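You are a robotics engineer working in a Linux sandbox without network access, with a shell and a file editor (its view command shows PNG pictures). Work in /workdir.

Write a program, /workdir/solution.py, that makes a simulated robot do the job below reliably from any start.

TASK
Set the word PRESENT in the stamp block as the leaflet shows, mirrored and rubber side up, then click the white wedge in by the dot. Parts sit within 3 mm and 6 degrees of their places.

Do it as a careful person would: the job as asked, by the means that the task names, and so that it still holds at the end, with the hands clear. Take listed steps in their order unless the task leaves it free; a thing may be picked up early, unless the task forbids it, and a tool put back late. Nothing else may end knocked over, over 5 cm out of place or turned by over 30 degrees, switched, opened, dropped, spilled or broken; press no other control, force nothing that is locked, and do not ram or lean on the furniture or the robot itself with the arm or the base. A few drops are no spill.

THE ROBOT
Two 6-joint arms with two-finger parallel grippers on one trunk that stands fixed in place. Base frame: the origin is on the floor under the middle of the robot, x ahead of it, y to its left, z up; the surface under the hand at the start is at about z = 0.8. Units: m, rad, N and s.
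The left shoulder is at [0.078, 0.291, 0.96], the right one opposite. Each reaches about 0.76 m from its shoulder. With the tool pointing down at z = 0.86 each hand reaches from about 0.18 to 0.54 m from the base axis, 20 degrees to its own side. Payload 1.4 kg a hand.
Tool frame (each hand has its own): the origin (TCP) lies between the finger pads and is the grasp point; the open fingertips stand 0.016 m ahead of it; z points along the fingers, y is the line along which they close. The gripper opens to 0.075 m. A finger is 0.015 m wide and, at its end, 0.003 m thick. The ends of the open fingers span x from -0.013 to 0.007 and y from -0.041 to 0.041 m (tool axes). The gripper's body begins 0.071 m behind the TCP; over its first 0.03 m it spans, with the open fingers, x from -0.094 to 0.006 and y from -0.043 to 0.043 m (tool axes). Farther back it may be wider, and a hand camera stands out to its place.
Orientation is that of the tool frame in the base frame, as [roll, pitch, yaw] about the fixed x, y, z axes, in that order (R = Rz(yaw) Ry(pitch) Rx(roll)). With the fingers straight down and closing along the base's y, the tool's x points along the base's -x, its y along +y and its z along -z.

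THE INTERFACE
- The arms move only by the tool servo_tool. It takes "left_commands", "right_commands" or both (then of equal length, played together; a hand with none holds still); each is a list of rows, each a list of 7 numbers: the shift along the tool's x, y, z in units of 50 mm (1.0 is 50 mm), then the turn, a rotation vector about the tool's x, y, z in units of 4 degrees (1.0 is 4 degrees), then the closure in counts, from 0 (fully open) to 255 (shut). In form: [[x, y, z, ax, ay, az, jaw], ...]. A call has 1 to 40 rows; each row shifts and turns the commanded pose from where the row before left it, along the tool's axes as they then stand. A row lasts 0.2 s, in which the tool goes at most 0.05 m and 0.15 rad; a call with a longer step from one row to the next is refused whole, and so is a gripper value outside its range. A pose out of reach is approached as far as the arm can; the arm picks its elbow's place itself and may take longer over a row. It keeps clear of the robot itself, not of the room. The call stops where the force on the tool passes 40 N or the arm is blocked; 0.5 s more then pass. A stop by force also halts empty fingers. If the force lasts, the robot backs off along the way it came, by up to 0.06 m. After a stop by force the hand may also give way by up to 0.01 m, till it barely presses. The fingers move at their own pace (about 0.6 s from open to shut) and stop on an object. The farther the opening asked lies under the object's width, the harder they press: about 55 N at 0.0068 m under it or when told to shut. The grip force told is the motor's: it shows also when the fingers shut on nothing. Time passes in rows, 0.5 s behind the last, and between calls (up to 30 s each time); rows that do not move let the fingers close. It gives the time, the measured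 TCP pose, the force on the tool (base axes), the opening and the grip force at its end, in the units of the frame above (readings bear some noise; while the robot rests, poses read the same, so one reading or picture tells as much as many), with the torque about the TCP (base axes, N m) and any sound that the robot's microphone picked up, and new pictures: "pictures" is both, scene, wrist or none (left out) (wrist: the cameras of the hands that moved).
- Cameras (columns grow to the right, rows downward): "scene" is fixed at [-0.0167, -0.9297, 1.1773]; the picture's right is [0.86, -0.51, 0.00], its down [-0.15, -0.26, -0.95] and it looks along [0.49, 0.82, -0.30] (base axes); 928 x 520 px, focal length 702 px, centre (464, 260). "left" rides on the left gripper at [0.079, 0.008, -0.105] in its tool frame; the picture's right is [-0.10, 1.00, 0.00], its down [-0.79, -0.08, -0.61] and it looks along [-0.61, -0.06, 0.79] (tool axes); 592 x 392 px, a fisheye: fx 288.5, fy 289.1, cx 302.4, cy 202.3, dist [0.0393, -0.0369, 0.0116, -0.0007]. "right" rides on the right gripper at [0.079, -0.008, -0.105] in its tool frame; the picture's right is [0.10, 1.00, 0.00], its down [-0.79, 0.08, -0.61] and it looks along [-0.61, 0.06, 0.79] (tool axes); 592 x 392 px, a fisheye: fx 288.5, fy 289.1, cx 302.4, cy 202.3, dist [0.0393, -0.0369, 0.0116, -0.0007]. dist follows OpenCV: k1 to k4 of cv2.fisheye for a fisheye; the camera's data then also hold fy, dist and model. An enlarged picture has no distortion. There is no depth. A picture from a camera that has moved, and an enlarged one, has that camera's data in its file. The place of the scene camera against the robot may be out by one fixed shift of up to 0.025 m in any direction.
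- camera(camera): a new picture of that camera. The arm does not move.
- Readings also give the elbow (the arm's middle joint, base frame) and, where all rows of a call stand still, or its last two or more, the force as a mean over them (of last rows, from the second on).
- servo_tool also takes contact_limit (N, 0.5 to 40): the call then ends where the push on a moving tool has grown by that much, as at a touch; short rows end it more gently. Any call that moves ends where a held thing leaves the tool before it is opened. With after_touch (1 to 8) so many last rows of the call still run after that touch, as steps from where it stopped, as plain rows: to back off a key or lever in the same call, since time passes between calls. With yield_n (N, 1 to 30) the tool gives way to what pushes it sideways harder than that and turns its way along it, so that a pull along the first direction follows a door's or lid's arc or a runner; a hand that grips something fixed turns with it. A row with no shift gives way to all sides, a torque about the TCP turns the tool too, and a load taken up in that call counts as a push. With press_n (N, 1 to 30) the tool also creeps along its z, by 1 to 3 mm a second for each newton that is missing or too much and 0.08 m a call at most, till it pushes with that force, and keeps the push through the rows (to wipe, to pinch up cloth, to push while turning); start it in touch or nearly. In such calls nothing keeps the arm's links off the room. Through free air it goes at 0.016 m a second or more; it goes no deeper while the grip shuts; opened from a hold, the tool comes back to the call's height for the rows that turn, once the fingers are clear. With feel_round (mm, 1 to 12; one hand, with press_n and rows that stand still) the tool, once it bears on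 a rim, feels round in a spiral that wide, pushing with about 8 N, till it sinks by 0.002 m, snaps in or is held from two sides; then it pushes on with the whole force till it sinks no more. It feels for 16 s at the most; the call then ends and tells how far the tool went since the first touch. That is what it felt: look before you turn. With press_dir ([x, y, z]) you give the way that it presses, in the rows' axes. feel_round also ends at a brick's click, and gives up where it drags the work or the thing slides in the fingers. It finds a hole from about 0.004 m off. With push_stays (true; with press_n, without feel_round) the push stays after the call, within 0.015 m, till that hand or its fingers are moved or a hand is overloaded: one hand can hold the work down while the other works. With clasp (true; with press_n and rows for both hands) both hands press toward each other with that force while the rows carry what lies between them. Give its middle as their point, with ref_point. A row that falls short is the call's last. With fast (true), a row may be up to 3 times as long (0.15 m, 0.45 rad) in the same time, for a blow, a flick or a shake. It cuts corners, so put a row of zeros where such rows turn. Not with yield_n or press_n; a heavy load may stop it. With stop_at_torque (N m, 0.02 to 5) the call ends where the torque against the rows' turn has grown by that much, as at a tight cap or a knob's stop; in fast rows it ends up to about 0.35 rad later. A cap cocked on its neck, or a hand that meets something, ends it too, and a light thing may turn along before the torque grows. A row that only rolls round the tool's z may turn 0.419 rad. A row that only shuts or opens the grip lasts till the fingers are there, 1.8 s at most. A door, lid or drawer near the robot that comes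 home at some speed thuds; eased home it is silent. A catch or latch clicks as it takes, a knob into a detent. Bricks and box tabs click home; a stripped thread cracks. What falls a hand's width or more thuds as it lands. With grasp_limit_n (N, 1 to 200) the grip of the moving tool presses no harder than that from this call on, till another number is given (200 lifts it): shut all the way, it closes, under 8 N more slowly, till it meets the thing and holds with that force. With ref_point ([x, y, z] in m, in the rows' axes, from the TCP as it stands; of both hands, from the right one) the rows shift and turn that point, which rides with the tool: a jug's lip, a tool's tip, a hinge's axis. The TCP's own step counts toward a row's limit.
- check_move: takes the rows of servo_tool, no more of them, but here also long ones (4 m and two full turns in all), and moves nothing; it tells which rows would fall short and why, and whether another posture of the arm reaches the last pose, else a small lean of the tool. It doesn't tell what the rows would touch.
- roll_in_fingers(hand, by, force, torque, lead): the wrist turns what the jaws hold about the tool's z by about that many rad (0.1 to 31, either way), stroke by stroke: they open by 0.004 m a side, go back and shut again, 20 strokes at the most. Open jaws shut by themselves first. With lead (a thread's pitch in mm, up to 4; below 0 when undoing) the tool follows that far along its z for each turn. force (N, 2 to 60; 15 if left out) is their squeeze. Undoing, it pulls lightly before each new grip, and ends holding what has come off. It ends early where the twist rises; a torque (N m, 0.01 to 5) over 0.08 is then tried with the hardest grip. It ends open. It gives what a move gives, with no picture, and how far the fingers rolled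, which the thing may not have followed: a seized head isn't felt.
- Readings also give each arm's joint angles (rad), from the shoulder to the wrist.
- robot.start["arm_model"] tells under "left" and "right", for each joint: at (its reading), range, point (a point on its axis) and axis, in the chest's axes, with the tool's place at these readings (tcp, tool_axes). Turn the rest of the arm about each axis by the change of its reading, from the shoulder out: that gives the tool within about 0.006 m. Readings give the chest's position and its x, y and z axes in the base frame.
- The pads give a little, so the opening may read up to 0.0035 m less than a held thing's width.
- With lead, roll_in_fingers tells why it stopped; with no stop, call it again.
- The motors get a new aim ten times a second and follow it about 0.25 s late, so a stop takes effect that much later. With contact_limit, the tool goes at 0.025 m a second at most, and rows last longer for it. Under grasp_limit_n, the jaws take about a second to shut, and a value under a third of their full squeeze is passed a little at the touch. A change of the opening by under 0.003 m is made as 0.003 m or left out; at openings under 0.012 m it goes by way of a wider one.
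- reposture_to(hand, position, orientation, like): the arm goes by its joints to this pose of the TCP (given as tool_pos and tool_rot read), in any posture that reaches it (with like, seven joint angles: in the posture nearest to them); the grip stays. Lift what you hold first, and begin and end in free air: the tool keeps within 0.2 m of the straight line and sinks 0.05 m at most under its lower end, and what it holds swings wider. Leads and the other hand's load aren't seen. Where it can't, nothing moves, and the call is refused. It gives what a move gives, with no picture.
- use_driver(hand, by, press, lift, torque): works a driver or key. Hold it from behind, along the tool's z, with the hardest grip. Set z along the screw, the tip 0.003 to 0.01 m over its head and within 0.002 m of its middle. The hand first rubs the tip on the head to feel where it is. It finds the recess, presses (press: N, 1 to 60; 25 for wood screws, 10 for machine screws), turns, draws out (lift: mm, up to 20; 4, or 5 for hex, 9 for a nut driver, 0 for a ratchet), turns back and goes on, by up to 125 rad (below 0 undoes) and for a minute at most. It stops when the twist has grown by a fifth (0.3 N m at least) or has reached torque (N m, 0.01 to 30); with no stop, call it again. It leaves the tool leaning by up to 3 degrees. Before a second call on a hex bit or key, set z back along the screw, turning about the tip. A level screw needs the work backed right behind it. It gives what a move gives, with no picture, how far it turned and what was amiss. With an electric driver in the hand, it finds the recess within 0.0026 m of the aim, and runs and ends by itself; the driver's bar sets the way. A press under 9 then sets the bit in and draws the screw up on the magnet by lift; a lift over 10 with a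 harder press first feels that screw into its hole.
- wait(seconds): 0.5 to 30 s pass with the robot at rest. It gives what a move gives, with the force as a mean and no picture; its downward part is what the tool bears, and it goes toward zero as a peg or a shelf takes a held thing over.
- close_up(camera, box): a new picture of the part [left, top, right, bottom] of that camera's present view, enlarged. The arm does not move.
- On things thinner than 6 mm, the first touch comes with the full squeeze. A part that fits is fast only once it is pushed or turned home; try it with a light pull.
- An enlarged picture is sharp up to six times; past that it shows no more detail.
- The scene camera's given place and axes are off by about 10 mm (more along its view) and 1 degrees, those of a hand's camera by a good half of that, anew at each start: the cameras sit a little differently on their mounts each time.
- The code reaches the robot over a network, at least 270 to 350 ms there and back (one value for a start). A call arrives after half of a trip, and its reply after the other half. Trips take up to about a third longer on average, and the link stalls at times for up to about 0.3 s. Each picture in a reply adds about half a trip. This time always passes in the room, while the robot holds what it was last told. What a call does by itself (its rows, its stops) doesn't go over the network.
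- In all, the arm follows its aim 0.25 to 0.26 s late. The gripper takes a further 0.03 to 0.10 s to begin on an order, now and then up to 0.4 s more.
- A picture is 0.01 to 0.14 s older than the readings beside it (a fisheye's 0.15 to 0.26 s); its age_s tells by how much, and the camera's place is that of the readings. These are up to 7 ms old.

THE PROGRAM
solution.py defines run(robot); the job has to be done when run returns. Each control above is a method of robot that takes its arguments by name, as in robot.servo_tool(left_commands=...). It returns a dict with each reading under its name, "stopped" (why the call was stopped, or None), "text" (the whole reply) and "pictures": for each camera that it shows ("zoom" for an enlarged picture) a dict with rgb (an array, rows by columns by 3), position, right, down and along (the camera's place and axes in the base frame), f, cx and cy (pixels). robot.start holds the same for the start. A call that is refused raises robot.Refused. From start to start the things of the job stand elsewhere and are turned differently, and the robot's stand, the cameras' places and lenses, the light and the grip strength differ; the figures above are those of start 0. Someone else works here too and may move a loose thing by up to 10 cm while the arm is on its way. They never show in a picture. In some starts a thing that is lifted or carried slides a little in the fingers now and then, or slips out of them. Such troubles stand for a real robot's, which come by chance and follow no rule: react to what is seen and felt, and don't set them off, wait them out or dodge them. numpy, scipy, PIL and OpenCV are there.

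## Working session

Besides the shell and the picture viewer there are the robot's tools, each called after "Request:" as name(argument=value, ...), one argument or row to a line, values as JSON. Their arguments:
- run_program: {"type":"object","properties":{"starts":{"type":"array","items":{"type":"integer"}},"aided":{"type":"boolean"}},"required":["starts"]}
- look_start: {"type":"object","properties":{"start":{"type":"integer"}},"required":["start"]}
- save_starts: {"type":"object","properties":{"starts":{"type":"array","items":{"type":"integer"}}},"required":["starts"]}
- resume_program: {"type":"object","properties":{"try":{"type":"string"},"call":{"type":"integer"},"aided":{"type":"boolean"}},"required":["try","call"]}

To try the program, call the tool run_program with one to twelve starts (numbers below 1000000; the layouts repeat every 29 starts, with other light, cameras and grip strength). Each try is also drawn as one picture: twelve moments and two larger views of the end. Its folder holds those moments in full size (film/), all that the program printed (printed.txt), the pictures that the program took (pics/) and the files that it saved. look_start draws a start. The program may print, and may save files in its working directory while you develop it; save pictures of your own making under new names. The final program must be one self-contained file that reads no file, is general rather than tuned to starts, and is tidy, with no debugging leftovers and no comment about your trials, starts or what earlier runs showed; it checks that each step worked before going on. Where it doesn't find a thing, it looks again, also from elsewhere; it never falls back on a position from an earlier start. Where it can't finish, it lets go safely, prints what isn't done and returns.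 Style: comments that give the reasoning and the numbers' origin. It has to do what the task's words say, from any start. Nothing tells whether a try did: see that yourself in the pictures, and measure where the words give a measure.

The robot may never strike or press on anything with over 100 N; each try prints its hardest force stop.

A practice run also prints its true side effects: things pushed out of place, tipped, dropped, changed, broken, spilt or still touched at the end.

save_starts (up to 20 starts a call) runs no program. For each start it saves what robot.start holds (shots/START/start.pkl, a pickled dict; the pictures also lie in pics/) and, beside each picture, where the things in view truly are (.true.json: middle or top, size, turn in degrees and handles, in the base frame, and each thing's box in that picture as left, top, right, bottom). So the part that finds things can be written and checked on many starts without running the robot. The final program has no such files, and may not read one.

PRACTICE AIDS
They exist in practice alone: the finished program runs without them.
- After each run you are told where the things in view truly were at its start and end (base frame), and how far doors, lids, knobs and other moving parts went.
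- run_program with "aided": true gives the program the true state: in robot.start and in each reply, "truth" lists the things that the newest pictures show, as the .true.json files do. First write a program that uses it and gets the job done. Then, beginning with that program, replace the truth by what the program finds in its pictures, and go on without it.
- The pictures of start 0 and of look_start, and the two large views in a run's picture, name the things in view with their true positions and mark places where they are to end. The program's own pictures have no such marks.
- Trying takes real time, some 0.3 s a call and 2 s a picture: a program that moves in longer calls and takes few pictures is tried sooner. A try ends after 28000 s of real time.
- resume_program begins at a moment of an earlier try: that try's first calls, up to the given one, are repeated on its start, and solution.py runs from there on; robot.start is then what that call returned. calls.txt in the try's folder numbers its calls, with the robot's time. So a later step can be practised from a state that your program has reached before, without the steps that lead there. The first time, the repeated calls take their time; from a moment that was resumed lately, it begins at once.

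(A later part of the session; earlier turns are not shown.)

Request:
run_program(
  starts=[1,7,12,33,34,37,38,40,43,46,49,54],
  aided=true,
)

```text
start 1: the program ran to its end; ended at 534 s after 331 calls; force stops 0; side effects: none; picture: runs/015_start1/film.png
truly, at the start (base frame, m): orange letter stamp middle [0.451, -0.181, 0.821], turned -172.0 degrees; blue letter stamp middle [0.578, -0.277, 0.821], turned -116.0 degrees; red letter stamp middle [0.385, -0.104, 0.821], turned -167.0 degrees; green letter stamp middle [0.35, -0.328, 0.812], turned 126.0 degrees; red letter stamp middle [0.507, 0.122, 0.821], turned -78.0 degrees; yellow letter stamp middle [0.435, -0.005, 0.821], turned 60.0 degrees; teal letter stamp middle [0.455, 0.038, 0.821], turned -82.0 degrees; locking wedge middle [0.597, -0.205, 0.81], turned -2.0 degrees; purple letter stamp middle [0.415, 0.13, 0.821], turned -78.0 degrees; stamp leaflet middle [0.484, -0.567, 0.933], turned -92.0 degrees; pink letter stamp middle [0.413, -0.06, 0.821], turned -95.0 degrees; type board middle [0.475, -0.06, 0.808], turned -90.0 degrees; stamp block middle [0.505, -0.06, 0.821], turned -90.0 degrees; gesso jar lid middle [0.638, 0.152, 0.807], turned -90.0 degrees
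truly, at the end (base frame, m): orange letter stamp middle [0.505, 0.0, 0.835], turned -90.0 degrees; blue letter stamp middle [0.505, -0.019, 0.835], turned -90.0 degrees; red letter stamp middle [0.505, -0.069, 0.835], turned -90.0 degrees; green letter stamp middle [0.505, -0.053, 0.835], turned -90.0 degrees; red letter stamp middle [0.505, -0.038, 0.835], turned -90.0 degrees; yellow letter stamp middle [0.505, -0.086, 0.835], turned -90.0 degrees; teal letter stamp middle [0.505, -0.104, 0.835], turned -90.0 degrees; locking wedge middle [0.505, -0.121, 0.833], turned 89.0 degrees; purple letter stamp middle [0.415, 0.13, 0.821], turned -78.0 degrees; stamp leaflet middle [0.484, -0.567, 0.933], turned -92.0 degrees; pink letter stamp middle [0.413, -0.06, 0.821], turned -95.0 degrees; type board middle [0.475, -0.06, 0.808], turned -90.0 degrees; stamp block middle [0.505, -0.06, 0.821], turned -90.0 degrees
truly, parts that move: journal cover turns from 0 (shut) to 180 (open) degrees: 180 at the start, 180 to 180 on the way, 180 at the end
[331 534]   follow [ -1. -11.  -4.   8.  -2.  -6.] [-2.  1. -6.  3. -0. -5.] True True
real 1112 s, cpu 92 s, 371 MB

start 7: the program ran to its end; ended at 775 s after 456 calls; force stops 0; side effects: none; picture: runs/015_start7/film.png
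truly, at the start (base frame, m): orange letter stamp middle [0.497, -0.273, 0.821], turned -112.0 degrees; blue letter stamp middle [0.532, -0.362, 0.81], turned -102.0 degrees; red letter stamp middle [0.456, -0.158, 0.821], turned -51.0 degrees; green letter stamp middle [0.393, -0.319, 0.811], turned -78.0 degrees; red letter stamp middle [0.543, 0.135, 0.812], turned -16.0 degrees; yellow letter stamp middle [0.432, -0.016, 0.821], turned -171.0 degrees; teal letter stamp middle [0.505, 0.023, 0.821], turned 72.0 degrees; locking wedge middle [0.644, -0.26, 0.809], turned 12.0 degrees; stamp leaflet middle [0.512, -0.629, 0.933], turned -90.0 degrees; purple letter stamp middle [0.465, 0.08, 0.821], turned -78.0 degrees
truly, at the end (base frame, m): orange letter stamp middle [0.555, -0.05, 0.835], turned -90.0 degrees; blue letter stamp middle [0.556, -0.07, 0.835], turned -90.0 degrees; red letter stamp middle [0.555, -0.088, 0.835], turned -90.0 degrees; green letter stamp middle [0.555, -0.104, 0.835], turned -90.0 degrees; red letter stamp middle [0.555, -0.119, 0.835], turned -90.0 degrees; yellow letter stamp middle [0.555, -0.137, 0.835], turned -90.0 degrees; teal letter stamp middle [0.555, -0.155, 0.835], turned -90.0 degrees; locking wedge middle [0.555, -0.171, 0.833], turned -90.0 degrees; pink letter stamp middle [0.463, -0.11, 0.821], turned -95.0 degrees; purple letter stamp middle [0.465, 0.08, 0.821], turned -78.0 degrees; type board middle [0.525, -0.11, 0.808], turned -90.0 degrees; stamp leaflet middle [0.512, -0.629, 0.933], turned -90.0 degrees; stamp block middle [0.555, -0.11, 0.821], turned -90.0 degrees
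truly, parts that move: journal cover turns from 0 (shut) to 180 (open) degrees: 180 at the start, 180 to 180 on the way, 180 at the end
[456 774]   follow [ 5. -7. -8.  8. -1.  4.] [-3. -2. -6.  3.  4. -5.] True True
real 1581 s, cpu 125 s, 371 MB

start 12: the program ran to its end; ended at 668 s after 390 calls; force stops 0; side effects: none; picture: runs/015_start12/film.png
truly, at the start (base frame, m): orange letter stamp middle [0.452, -0.054, 0.821], turned 179.0 degrees; blue letter stamp middle [0.512, -0.083, 0.821], turned -124.0 degrees; red letter stamp middle [0.375, 0.022, 0.821], turned -11.0 degrees; green letter stamp middle [0.344, -0.154, 0.812], turned -98.0 degrees; red letter stamp middle [0.487, 0.233, 0.821], turned -73.0 degrees; yellow letter stamp middle [0.292, 0.163, 0.809], turned -15.0 degrees; teal letter stamp middle [0.393, 0.215, 0.821], turned -159.0 degrees; locking wedge middle [0.518, -0.024, 0.816], turned -38.0 degrees; stamp leaflet middle [0.427, -0.404, 0.933], turned -97.0 degrees; purple letter stamp middle [0.365, 0.28, 0.821], turned -78.0 degrees; pink letter stamp middle [0.363, 0.09, 0.821], turned -95.0 degrees; type board middle [0.425, 0.09, 0.808], turned -90.0 degrees; stamp block middle [0.455, 0.09, 0.821], turned -90.0 degrees; felt pen middle [0.609, -0.173, 0.806], turned -6.0 degrees; crumpled paper towel middle [0.633, -0.409, 0.818], its own corners [[0.614, -0.377, 0.804], [0.605, -0.425, 0.809], [0.67, -0.419, 0.804], [0.673, -0.389, 0.824]], 41% lying open; gesso jar lid middle [0.588, 0.302, 0.807], turned -90.0 degrees
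truly, at the end (base frame, m): orange letter stamp middle [0.454, 0.15, 0.835], turned -90.0 degrees; blue letter stamp middle [0.454, 0.131, 0.835], turned -90.0 degrees; red letter stamp middle [0.454, 0.112, 0.835], turned -90.0 degrees; green letter stamp middle [0.455, 0.097, 0.835], turned -90.0 degrees; red letter stamp middle [0.455, 0.081, 0.835], turned -90.0 degrees; yellow letter stamp middle [0.455, 0.064, 0.835], turned -90.0 degrees; teal letter stamp middle [0.455, 0.046, 0.835], turned -89.0 degrees; locking wedge middle [0.455, 0.029, 0.833], turned 90.0 degrees; stamp leaflet middle [0.427, -0.404, 0.933], turned -97.0 degrees; purple letter stamp middle [0.365, 0.28, 0.821], turned -78.0 degrees; pink letter stamp middle [0.363, 0.09, 0.821], turned -95.0 degrees; type board middle [0.425, 0.09, 0.808], turned -90.0 degrees; stamp block middle [0.455, 0.091, 0.821], turned -90.0 degrees; gesso jar lid middle [0.588, 0.302, 0.807], turned -90.0 degrees
[390 668]   follow [ -3.  -8.  -5. -17.  -2.  -7.] [ -2.  -8.  15. -16.  -1.  -3.] True True
real 1321 s, cpu 101 s, 371 MB

start 33: the program ran to its end; ended at 490 s after 315 calls; force stops 0; side effects: none; picture: runs/015_start33/film.png
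truly, at the start (base frame, m): orange letter stamp middle [0.42, -0.195, 0.821], turned -82.0 degrees; blue letter stamp middle [0.527, -0.22, 0.821], turned -39.0 degrees; red letter stamp middle [0.402, -0.086, 0.821], turned 0.0 degrees; green letter stamp middle [0.347, -0.216, 0.821], turned -105.0 degrees; red letter stamp middle [0.44, 0.14, 0.821], turned -28.0 degrees; yellow letter stamp middle [0.323, 0.021, 0.821], turned -42.0 degrees; teal letter stamp middle [0.42, 0.075, 0.821], turned -97.0 degrees; locking wedge middle [0.509, -0.16, 0.816], turned 180.0 degrees; purple letter stamp middle [0.365, 0.13, 0.821], turned -78.0 degrees; stamp leaflet middle [0.441, -0.551, 0.933], turned -94.0 degrees; pink letter stamp middle [0.363, -0.06, 0.821], turned -95.0 degrees; type board middle [0.425, -0.06, 0.808], turned -90.0 degrees; stamp block middle [0.455, -0.06, 0.821], turned -90.0 degrees; gesso jar lid middle [0.588, 0.152, 0.807], turned -90.0 degrees; gesso jar middle [0.638, 0.072, 0.843], turned -90.0 degrees; crumpled paper towel middle [0.632, -0.559, 0.818], its own corners [[0.614, -0.527, 0.804], [0.605, -0.575, 0.809], [0.67, -0.569, 0.804], [0.673, -0.54, 0.824]], 41% lying open
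truly, at the end (base frame, m): orange letter stamp middle [0.455, 0.0, 0.835], turned -90.0 degrees; blue letter stamp middle [0.455, -0.019, 0.835], turned 90.0 degrees; red letter stamp middle [0.455, -0.069, 0.835], turned -90.0 degrees; green letter stamp middle [0.455, -0.053, 0.835], turned -90.0 degrees; red letter stamp middle [0.455, -0.038, 0.835], turned -90.0 degrees; yellow letter stamp middle [0.455, -0.086, 0.835], turned -90.0 degrees; teal letter stamp middle [0.455, -0.104, 0.835], turned -90.0 degrees; locking wedge middle [0.455, -0.121, 0.833], turned -90.0 degrees; purple letter stamp middle [0.365, 0.13, 0.821], turned -78.0 degrees; stamp leaflet middle [0.441, -0.551, 0.933], turned -94.0 degrees; pink letter stamp middle [0.363, -0.06, 0.821], turned -95.0 degrees; type board middle [0.425, -0.06, 0.808], turned -90.0 degrees; stamp block middle [0.455, -0.06, 0.821], turned -90.0 degrees; felt pen middle [0.609, -0.323, 0.806], turned -6.0 degrees; felt pen cap middle [0.616, -0.27, 0.806], turned -6.0 degrees
[315 490]   follow [ 1. -7.  1. -5.  0. -3.] [ 0. -3.  1. -0. -1. -2.] True True
real 1065 s, cpu 82 s, 371 MB

start 34: the program ran to its end; ended at 535 s after 332 calls; force stops 0; side effects: none; picture: runs/015_start34/film.png
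truly, at the start (base frame, m): orange letter stamp middle [0.41, -0.263, 0.821], turned 43.0 degrees; blue letter stamp middle [0.505, -0.335, 0.821], turned 0.0 degrees; red letter stamp middle [0.342, -0.164, 0.821], turned 5.0 degrees; green letter stamp middle [0.464, -0.338, 0.821], turned 15.0 degrees; red letter stamp middle [0.44, 0.107, 0.821], turned 82.0 degrees; yellow letter stamp middle [0.342, -0.035, 0.821], turned 156.0 degrees; teal letter stamp middle [0.404, 0.033, 0.821], turned -56.0 degrees; locking wedge middle [0.51, -0.198, 0.816], turned -75.0 degrees; pink letter stamp middle [0.363, -0.11, 0.821], turned -95.0 degrees; type board middle [0.425, -0.11, 0.808], turned -90.0 degrees; stamp block middle [0.455, -0.11, 0.821], turned -90.0 degrees; purple letter stamp middle [0.365, 0.08, 0.821], turned -78.0 degrees; felt pen cap middle [0.616, -0.32, 0.806], turned -6.0 degrees; stamp leaflet middle [0.437, -0.587, 0.933], turned -88.0 degrees; index card middle [0.55, 0.51, 0.801], turned -88.0 degrees; felt pen middle [0.609, -0.373, 0.806], turned -6.0 degrees
truly, at the end (base frame, m): orange letter stamp middle [0.454, -0.049, 0.835], turned -90.0 degrees; blue letter stamp middle [0.454, -0.069, 0.835], turned 90.0 degrees; red letter stamp middle [0.455, -0.118, 0.835], turned -90.0 degrees; green letter stamp middle [0.455, -0.103, 0.835], turned -90.0 degrees; red letter stamp middle [0.454, -0.087, 0.835], turned -90.0 degrees; yellow letter stamp middle [0.455, -0.136, 0.835], turned -90.0 degrees; teal letter stamp middle [0.455, -0.154, 0.835], turned -90.0 degrees; locking wedge middle [0.455, -0.171, 0.833], turned -90.0 degrees; pink letter stamp middle [0.363, -0.11, 0.821], turned -95.0 degrees; purple letter stamp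 middle [0.365, 0.08, 0.821], turned -78.0 degrees; stamp leaflet middle [0.437, -0.587, 0.933], turned -88.0 degrees; type board middle [0.425, -0.11, 0.808], turned -90.0 degrees; stamp block middle [0.454, -0.109, 0.821], turned -90.0 degrees; index card middle [0.55, 0.51, 0.801], turned -88.0 degrees; felt pen middle [0.609, -0.373, 0.806], turned -6.0 degrees; felt pen cap middle [0.616, -0.32, 0.806], turned -6.0 degrees
[332 534]   follow [-6. -4. -3. -2. -2. -2.] [ 0. -6. -1.  3. -2.  2.] True True
real 1182 s, cpu 84 s, 371 MB

start 37: the program ran to its end; ended at 724 s after 442 calls; force stops 0; side effects: none; picture: runs/015_start37/film.png
truly, at the start (base frame, m): orange letter stamp middle [0.43, -0.134, 0.821], turned 126.0 degrees; blue letter stamp middle [0.489, -0.228, 0.821], turned -143.0 degrees; red letter stamp middle [0.321, -0.091, 0.821], turned 102.0 degrees; green letter stamp middle [0.316, -0.261, 0.807], turned 18.0 degrees; red letter stamp middle [0.476, 0.201, 0.821], turned -21.0 degrees; yellow letter stamp middle [0.34, 0.047, 0.821], turned 71.0 degrees; teal letter stamp middle [0.386, 0.073, 0.821], turned -115.0 degrees; locking wedge middle [0.539, -0.124, 0.812], turned -14.0 degrees; purple letter stamp middle [0.365, 0.18, 0.821], turned -78.0 degrees; pink letter stamp middle [0.363, -0.01, 0.821], turned -95.0 degrees; type board middle [0.425, -0.01, 0.808], turned -90.0 degrees; stamp block middle [0.455, -0.01, 0.821], turned -90.0 degrees; felt pen cap middle [0.616, -0.22, 0.806], turned -6.0 degrees; felt pen middle [0.609, -0.273, 0.806], turned -6.0 degrees; gesso jar lid middle [0.588, 0.202, 0.807], turned -90.0 degrees; stamp leaflet middle [0.464, -0.519, 0.933], turned -90.0 degrees
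truly, at the end (base frame, m): orange letter stamp middle [0.455, 0.05, 0.835], turned -90.0 degrees; blue letter stamp middle [0.455, 0.031, 0.835], turned -90.0 degrees; red letter stamp middle [0.455, -0.019, 0.835], turned -90.0 degrees; green letter stamp middle [0.455, -0.003, 0.835], turned -90.0 degrees; red letter stamp middle [0.456, 0.012, 0.835], turned -90.0 degrees; yellow letter stamp middle [0.455, -0.036, 0.835], turned -90.0 degrees; teal letter stamp middle [0.455, -0.054, 0.835], turned -90.0 degrees; locking wedge middle [0.455, -0.071, 0.833], turned -90.0 degrees; purple letter stamp middle [0.365, 0.18, 0.821], turned -78.0 degrees; stamp leaflet middle [0.464, -0.519, 0.933], turned -90.0 degrees; pink letter stamp middle [0.363, -0.01, 0.821], turned -95.0 degrees; type board middle [0.425, -0.01, 0.808], turned -90.0 degrees; felt pen middle [0.609, -0.273, 0.806], turned -6.0 degrees; gesso jar lid middle [0.588, 0.202, 0.807], turned -90.0 degrees; stamp block middle [0.455, -0.009, 0.821], turned -90.0 degrees
[442 724]   follow [  3. -10. -10.  13.  -3.   5.] [ -2.   6. -10.   1.   3.  -2.] True True
real 1477 s, cpu 113 s, 371 MB

start 38: the program ran to its end; ended at 643 s after 378 calls; force stops 0; side effects: none; picture: runs/015_start38/film.png
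truly, at the start (base frame, m): orange letter stamp middle [0.444, -0.11, 0.821], turned 64.0 degrees; blue letter stamp middle [0.535, -0.189, 0.821], turned 140.0 degrees; red letter stamp middle [0.428, -0.023, 0.821], turned 4.0 degrees; green letter stamp middle [0.4, -0.179, 0.821], turned 89.0 degrees; red letter stamp middle [0.565, 0.188, 0.821], turned -12.0 degrees; yellow letter stamp middle [0.413, 0.115, 0.821], turned -84.0 degrees; teal letter stamp middle [0.495, 0.173, 0.821], turned -24.0 degrees; locking wedge middle [0.512, -0.09, 0.816], turned 4.0 degrees; stamp leaflet middle [0.468, -0.485, 0.933], turned -88.0 degrees; purple letter stamp middle [0.415, 0.23, 0.821], turned -78.0 degrees; pink letter stamp middle [0.413, 0.04, 0.821], turned -95.0 degrees; type board middle [0.475, 0.04, 0.808], turned -90.0 degrees; stamp block middle [0.505, 0.04, 0.821], turned -90.0 degrees; felt pen middle [0.659, -0.223, 0.806], turned -6.0 degrees; felt pen cap middle [0.666, -0.17, 0.806], turned -6.0 degrees; crumpled paper towel middle [0.683, -0.459, 0.818], its own corners [[0.664, -0.427, 0.804], [0.655, -0.475, 0.809], [0.72, -0.469, 0.804], [0.723, -0.439, 0.824]], 41% lying open
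truly, at the end (base frame, m): orange letter stamp middle [0.504, 0.1, 0.835], turned -90.0 degrees; blue letter stamp middle [0.505, 0.081, 0.835], turned 90.0 degrees; red letter stamp middle [0.505, 0.062, 0.835], turned -90.0 degrees; green letter stamp middle [0.505, 0.047, 0.835], turned -90.0 degrees; red letter stamp middle [0.505, 0.031, 0.835], turned -90.0 degrees; yellow letter stamp middle [0.505, 0.014, 0.835], turned -90.0 degrees; teal letter stamp middle [0.505, -0.004, 0.835], turned -90.0 degrees; locking wedge middle [0.505, -0.021, 0.833], turned -90.0 degrees; purple letter stamp middle [0.415, 0.23, 0.821], turned -78.0 degrees; stamp leaflet middle [0.468, -0.485, 0.933], turned -88.0 degrees; pink letter stamp middle [0.413, 0.04, 0.821], turned -95.0 degrees; type board middle [0.475, 0.04, 0.808], turned -90.0 degrees; stamp block middle [0.505, 0.04, 0.821], turned -90.0 degrees
[378 643]   follow [ -3.  12.   7. -10.  -1.   1.] [ 2. -6.  9. -9.  1.  2.] True True
real 1256 s, cpu 91 s, 371 MB

start 40: the program ran to its end; ended at 941 s after 555 calls; force stops 0; side effects: none; picture: runs/015_start40/film.png
truly, at the start (base frame, m): orange letter stamp middle [0.455, -0.167, 0.821], turned -113.0 degrees; blue letter stamp middle [0.513, -0.222, 0.821], turned -153.0 degrees; red letter stamp middle [0.437, -0.1, 0.821], turned 59.0 degrees; green letter stamp middle [0.379, -0.216, 0.821], turned 38.0 degrees; red letter stamp middle [0.519, 0.145, 0.821], turned -151.0 degrees; yellow letter stamp middle [0.382, 0.063, 0.821], turned -177.0 degrees; teal letter stamp middle [0.47, 0.125, 0.821], turned -97.0 degrees; locking wedge middle [0.613, -0.213, 0.807], turned -29.0 degrees; stamp leaflet middle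 [0.444, -0.486, 0.933], turned -95.0 degrees; purple letter stamp middle [0.415, 0.18, 0.821], turned -78.0 degrees; pink letter stamp middle [0.413, -0.01, 0.821], turned -95.0 degrees; type board middle [0.475, -0.01, 0.808], turned -90.0 degrees; stamp block middle [0.505, -0.01, 0.821], turned -90.0 degrees; round brush middle [0.44, -0.785, 0.804], turned 95.0 degrees
truly, at the end (base frame, m): orange letter stamp middle [0.505, 0.05, 0.835], turned -90.0 degrees; blue letter stamp middle [0.505, 0.031, 0.835], turned 90.0 degrees; red letter stamp middle [0.505, 0.012, 0.835], turned -90.0 degrees; green letter stamp middle [0.505, -0.003, 0.835], turned -90.0 degrees; red letter stamp middle [0.505, -0.019, 0.835], turned -90.0 degrees; yellow letter stamp middle [0.505, -0.036, 0.835], turned -90.0 degrees; teal letter stamp middle [0.505, -0.054, 0.835], turned -90.0 degrees; locking wedge middle [0.505, -0.071, 0.833], turned 90.0 degrees; stamp leaflet middle [0.444, -0.486, 0.933], turned -95.0 degrees; purple letter stamp middle [0.415, 0.18, 0.821], turned -78.0 degrees; pink letter stamp middle [0.413, -0.01, 0.821], turned -95.0 degrees
[555 941]   follow [ 11. -14.  12.  -9.  -1.   5.] [  1. -14.  13.  -8.  -1.  -1.] True True
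real 1804 s, cpu 177 s, 371 MB

start 43: the program ran to its end; ended at 681 s after 409 calls; force stops 0; side effects: none; picture: runs/015_start43/film.png
truly, at the start (base frame, m): orange letter stamp middle [0.391, -0.051, 0.821], turned -50.0 degrees; blue letter stamp middle [0.519, -0.114, 0.821], turned 78.0 degrees; red letter stamp middle [0.337, 0.062, 0.821], turned -90.0 degrees; green letter stamp middle [0.365, -0.1, 0.821], turned -100.0 degrees; red letter stamp middle [0.494, 0.335, 0.812], turned 119.0 degrees; yellow letter stamp middle [0.336, 0.18, 0.821], turned -64.0 degrees; teal letter stamp middle [0.392, 0.242, 0.821], turned 8.0 degrees; locking wedge middle [0.436, -0.036, 0.816], turned 104.0 degrees; stamp leaflet middle [0.458, -0.378, 0.933], turned -89.0 degrees; purple letter stamp middle [0.365, 0.28, 0.821], turned -78.0 degrees; pink letter stamp middle [0.363, 0.09, 0.821], turned -95.0 degrees; type board middle [0.425, 0.09, 0.808], turned -90.0 degrees; stamp block middle [0.455, 0.09, 0.821], turned -90.0 degrees; felt pen middle [0.609, -0.173, 0.806], turned -6.0 degrees; crumpled paper towel middle [0.633, -0.409, 0.818], its own corners [[0.614, -0.377, 0.804], [0.605, -0.425, 0.809], [0.67, -0.419, 0.804], [0.673, -0.389, 0.824]], 41% lying open; felt pen cap middle [0.616, -0.12, 0.806], turned -6.0 degrees
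truly, at the end (base frame, m): orange letter stamp middle [0.455, 0.15, 0.835], turned -90.0 degrees; blue letter stamp middle [0.455, 0.131, 0.835], turned 90.0 degrees; red letter stamp middle [0.455, 0.112, 0.835], turned -90.0 degrees; green letter stamp middle [0.454, 0.097, 0.835], turned -90.0 degrees; red letter stamp middle [0.454, 0.081, 0.835], turned -90.0 degrees; yellow letter stamp middle [0.455, 0.064, 0.835], turned -89.0 degrees; teal letter stamp middle [0.455, 0.046, 0.835], turned -89.0 degrees; locking wedge middle [0.455, 0.029, 0.833], turned 90.0 degrees; purple letter stamp middle [0.365, 0.28, 0.821], turned -78.0 degrees; stamp leaflet middle [0.454, -0.377, 0.933], turned -88.0 degrees; pink letter stamp middle [0.363, 0.09, 0.821], turned -95.0 degrees; type board middle [0.425, 0.09, 0.808], turned -90.0 degrees; stamp block middle [0.455, 0.091, 0.821], turned -90.0 degrees; gesso jar lid middle [0.588, 0.302, 0.807], turned -90.0 degrees
[409 681]   follow [  1. -11.   4.  -6.  -3.  -2.] [ 2. -7.  3. -3. -1.  3.] True True
real 1423 s, cpu 97 s, 369 MB

start 46: the program ran to its end; ended at 627 s after 363 calls; force stops 0; side effects: none; picture: runs/015_start46/film.png
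truly, at the start (base frame, m): orange letter stamp middle [0.475, -0.175, 0.821], turned 140.0 degrees; blue letter stamp middle [0.595, -0.265, 0.816], turned 139.0 degrees; red letter stamp middle [0.381, -0.119, 0.821], turned -56.0 degrees; green letter stamp middle [0.453, -0.303, 0.812], turned 88.0 degrees; red letter stamp middle [0.491, 0.129, 0.821], turned -100.0 degrees; yellow letter stamp middle [0.357, 0.054, 0.812], turned 160.0 degrees; teal letter stamp middle [0.47, 0.075, 0.821], turned -97.0 degrees; locking wedge middle [0.589, -0.225, 0.812], turned -1.0 degrees; purple letter stamp middle [0.415, 0.13, 0.821], turned -78.0 degrees; stamp leaflet middle [0.505, -0.544, 0.933], turned -93.0 degrees; pink letter stamp middle [0.413, -0.06, 0.821], turned -95.0 degrees; type board middle [0.475, -0.06, 0.808], turned -90.0 degrees; stamp block middle [0.505, -0.06, 0.821], turned -90.0 degrees; gesso jar lid middle [0.638, 0.152, 0.807], turned -90.0 degrees
truly, at the end (base frame, m): orange letter stamp middle [0.505, 0.0, 0.835], turned -90.0 degrees; blue letter stamp middle [0.505, -0.019, 0.835], turned -90.0 degrees; red letter stamp middle [0.505, -0.038, 0.835], turned -90.0 degrees; green letter stamp middle [0.505, -0.053, 0.835], turned -90.0 degrees; red letter stamp middle [0.505, -0.069, 0.835], turned -90.0 degrees; yellow letter stamp middle [0.505, -0.086, 0.835], turned -90.0 degrees; teal letter stamp middle [0.505, -0.105, 0.835], turned -89.0 degrees; locking wedge middle [0.505, -0.121, 0.833], turned -91.0 degrees; purple letter stamp middle [0.415, 0.13, 0.821], turned -78.0 degrees; stamp leaflet middle [0.505, -0.544, 0.933], turned -93.0 degrees; pink letter stamp middle [0.413, -0.06, 0.821], turned -95.0 degrees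; type board middle [0.475, -0.06, 0.808], turned -90.0 degrees; stamp block middle [0.505, -0.06, 0.821], turned -90.0 degrees
truly, parts that move: journal cover turns from 0 (shut) to 180 (open) degrees: 180 at the start, 180 to 180 on the way, 180 at the end
[363 627]   follow [-11.  -9.  -7.   1.   5.  -7.] [  3.   4. -12.   3.  -1.   3.] True True
real 1260 s, cpu 101 s, 371 MB

start 49: the program ran to its end; ended at 830 s after 481 calls; force stops 0; side effects: none; picture: runs/015_start49/film.png
truly, at the start (base frame, m): orange letter stamp middle [0.445, -0.183, 0.821], turned -27.0 degrees; blue letter stamp middle [0.54, -0.268, 0.811], turned 20.0 degrees; red letter stamp middle [0.328, -0.07, 0.821], turned 37.0 degrees; green letter stamp middle [0.381, -0.266, 0.807], turned -46.0 degrees; red letter stamp middle [0.498, 0.18, 0.821], turned -132.0 degrees; yellow letter stamp middle [0.395, 0.058, 0.821], turned 107.0 degrees; teal letter stamp middle [0.439, 0.125, 0.821], turned -127.0 degrees; locking wedge middle [0.506, -0.115, 0.816], turned -13.0 degrees; stamp leaflet middle [0.401, -0.524, 0.933], turned -93.0 degrees; purple letter stamp middle [0.365, 0.18, 0.821], turned -78.0 degrees; pink letter stamp middle [0.363, -0.01, 0.821], turned -95.0 degrees; type board middle [0.425, -0.01, 0.808], turned -90.0 degrees; stamp block middle [0.455, -0.01, 0.821], turned -90.0 degrees; gesso jar lid middle [0.588, 0.202, 0.807], turned -90.0 degrees; round brush middle [0.39, -0.785, 0.804], turned 95.0 degrees; gesso jar middle [0.638, 0.122, 0.843], turned -90.0 degrees
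truly, at the end (base frame, m): orange letter stamp middle [0.455, 0.05, 0.835], turned -90.0 degrees; blue letter stamp middle [0.455, 0.03, 0.835], turned 90.0 degrees; red letter stamp middle [0.455, 0.012, 0.835], turned -90.0 degrees; green letter stamp middle [0.455, -0.004, 0.835], turned -90.0 degrees; red letter stamp middle [0.455, -0.019, 0.835], turned -90.0 degrees; yellow letter stamp middle [0.455, -0.037, 0.835], turned -90.0 degrees; teal letter stamp middle [0.455, -0.055, 0.835], turned -90.0 degrees; locking wedge middle [0.455, -0.071, 0.833], turned -90.0 degrees; purple letter stamp middle [0.365, 0.18, 0.821], turned -78.0 degrees; stamp leaflet middle [0.401, -0.524, 0.933], turned -93.0 degrees; pink letter stamp middle [0.363, -0.01, 0.821], turned -95.0 degrees; type board middle [0.425, -0.01, 0.808], turned -90.0 degrees; felt pen middle [0.609, -0.273, 0.806], turned -6.0 degrees; gesso jar lid middle [0.588, 0.202, 0.807], turned -90.0 degrees; stamp block middle [0.455, -0.01, 0.821], turned -90.0 degrees
[481 830]   follow [-0. -7. -4.  3.  0.  2.] [  1.   1. -10.   9.  -1.   1.] True True
real 1634 s, cpu 114 s, 371 MB

start 54: the program ran to its end; ended at 646 s after 407 calls; force stops 0; side effects: none; picture: runs/015_start54/film.png
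truly, at the start (base frame, m): orange letter stamp middle [0.484, -0.229, 0.821], turned -135.0 degrees; blue letter stamp middle [0.545, -0.311, 0.81], turned 100.0 degrees; red letter stamp middle [0.421, -0.167, 0.821], turned -69.0 degrees; green letter stamp middle [0.402, -0.278, 0.821], turned 29.0 degrees; red letter stamp middle [0.536, 0.092, 0.821], turned 147.0 degrees; yellow letter stamp middle [0.373, 0.018, 0.821], turned -149.0 degrees; teal letter stamp middle [0.47, 0.075, 0.821], turned -97.0 degrees; locking wedge middle [0.51, -0.184, 0.816], turned -166.0 degrees; pink letter stamp middle [0.413, -0.06, 0.821], turned -95.0 degrees; purple letter stamp middle [0.415, 0.13, 0.821], turned -78.0 degrees; type board middle [0.475, -0.06, 0.808], turned -90.0 degrees; stamp block middle [0.505, -0.06, 0.821], turned -90.0 degrees; stamp leaflet middle [0.492, -0.54, 0.933], turned -88.0 degrees; felt pen cap middle [0.666, -0.27, 0.806], turned -6.0 degrees; felt pen middle [0.659, -0.323, 0.806], turned -6.0 degrees; gesso jar lid middle [0.638, 0.152, 0.807], turned -90.0 degrees
truly, at the end (base frame, m): orange letter stamp middle [0.505, 0.0, 0.835], turned -90.0 degrees; blue letter stamp middle [0.505, -0.019, 0.835], turned 90.0 degrees; red letter stamp middle [0.505, -0.069, 0.835], turned -90.0 degrees; green letter stamp middle [0.505, -0.053, 0.835], turned -90.0 degrees; red letter stamp middle [0.505, -0.038, 0.835], turned -90.0 degrees; yellow letter stamp middle [0.505, -0.086, 0.835], turned -90.0 degrees; teal letter stamp middle [0.505, -0.104, 0.835], turned -90.0 degrees; locking wedge middle [0.505, -0.121, 0.833], turned -90.0 degrees; purple letter stamp middle [0.415, 0.13, 0.821], turned -78.0 degrees; stamp leaflet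 middle [0.492, -0.54, 0.933], turned -88.0 degrees; pink letter stamp middle [0.413, -0.06, 0.821], turned -95.0 degrees; type board middle [0.475, -0.06, 0.808], turned -90.0 degrees; stamp block middle [0.505, -0.059, 0.821], turned -90.0 degrees
[407 646]   follow [ -2. -18.   4.   1.   4.  -1.] [ -1.   4. -15.   9.   0.  -4.] True True
real 1303 s, cpu 110 s, 371 MB
```

```bash
cd /workdir; grep -h "SETBACK\|BUG\|RECOVER" runs/015_start*/log.txt | cut -c1-220; wc -l src/*.py; cat build.py
```

```text
[364 605] SETBACK the wedge does not go into the slot
[130 231] SETBACK the E is not as it was
[60 108] SETBACK the N is not as it was
[321 534] SETBACK the wedge cannot be made out in the fingers
[275 483] SETBACK a pose is out of reach
[283 496] SETBACK the wedge is not as it was
[389 672] SETBACK the wedge is not as it was
[401 691] SETBACK the wedge is not as it was
[64 109] SETBACK the N is not as it was
[98 174] SETBACK the hand no longer fits where it was to go
[106 188] SETBACK the hand no longer fits where it was to go
   114 src/0_head.py
    75 src/1_arm.py
   165 src/2_things.py
   150 src/3_view.py
   289 src/4_find.py
   170 src/5_scene.py
    73 src/6_room.py
   302 src/7_hand.py
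   200 src/8_plan.py
   653 src/9_job.py
  2191 total
import glob,sys,re
s='\n\n'.join(open(f).read().rstrip('\n')+'\n' for f in sorted(glob.glob('/workdir/src/*.py')))
open('/workdir/sol.py','w').write(s+'\nfrom devlog import log,describe,show\n')
def strip(s):
    out=[];depth=0
    for l in s.split('\n'):
        if depth or l.lstrip().startswith('log('):
            depth+=l.count('(')-l.count(')'); continue
        out.append(l)
    return '\n'.join(out)
if 'final' in sys.argv: open('/workdir/solution.py','w').write(strip(s))
if 'dev' in sys.argv:
    open('/workdir/solution.py','w').write(s+"\nimport sys\nsys.path.insert(0,'/workdir')\nfrom devlog import log,describe,show\nimport rec,devlog\ndevlog.S=globals()\nrun=rec.wrap(run)\n")
```

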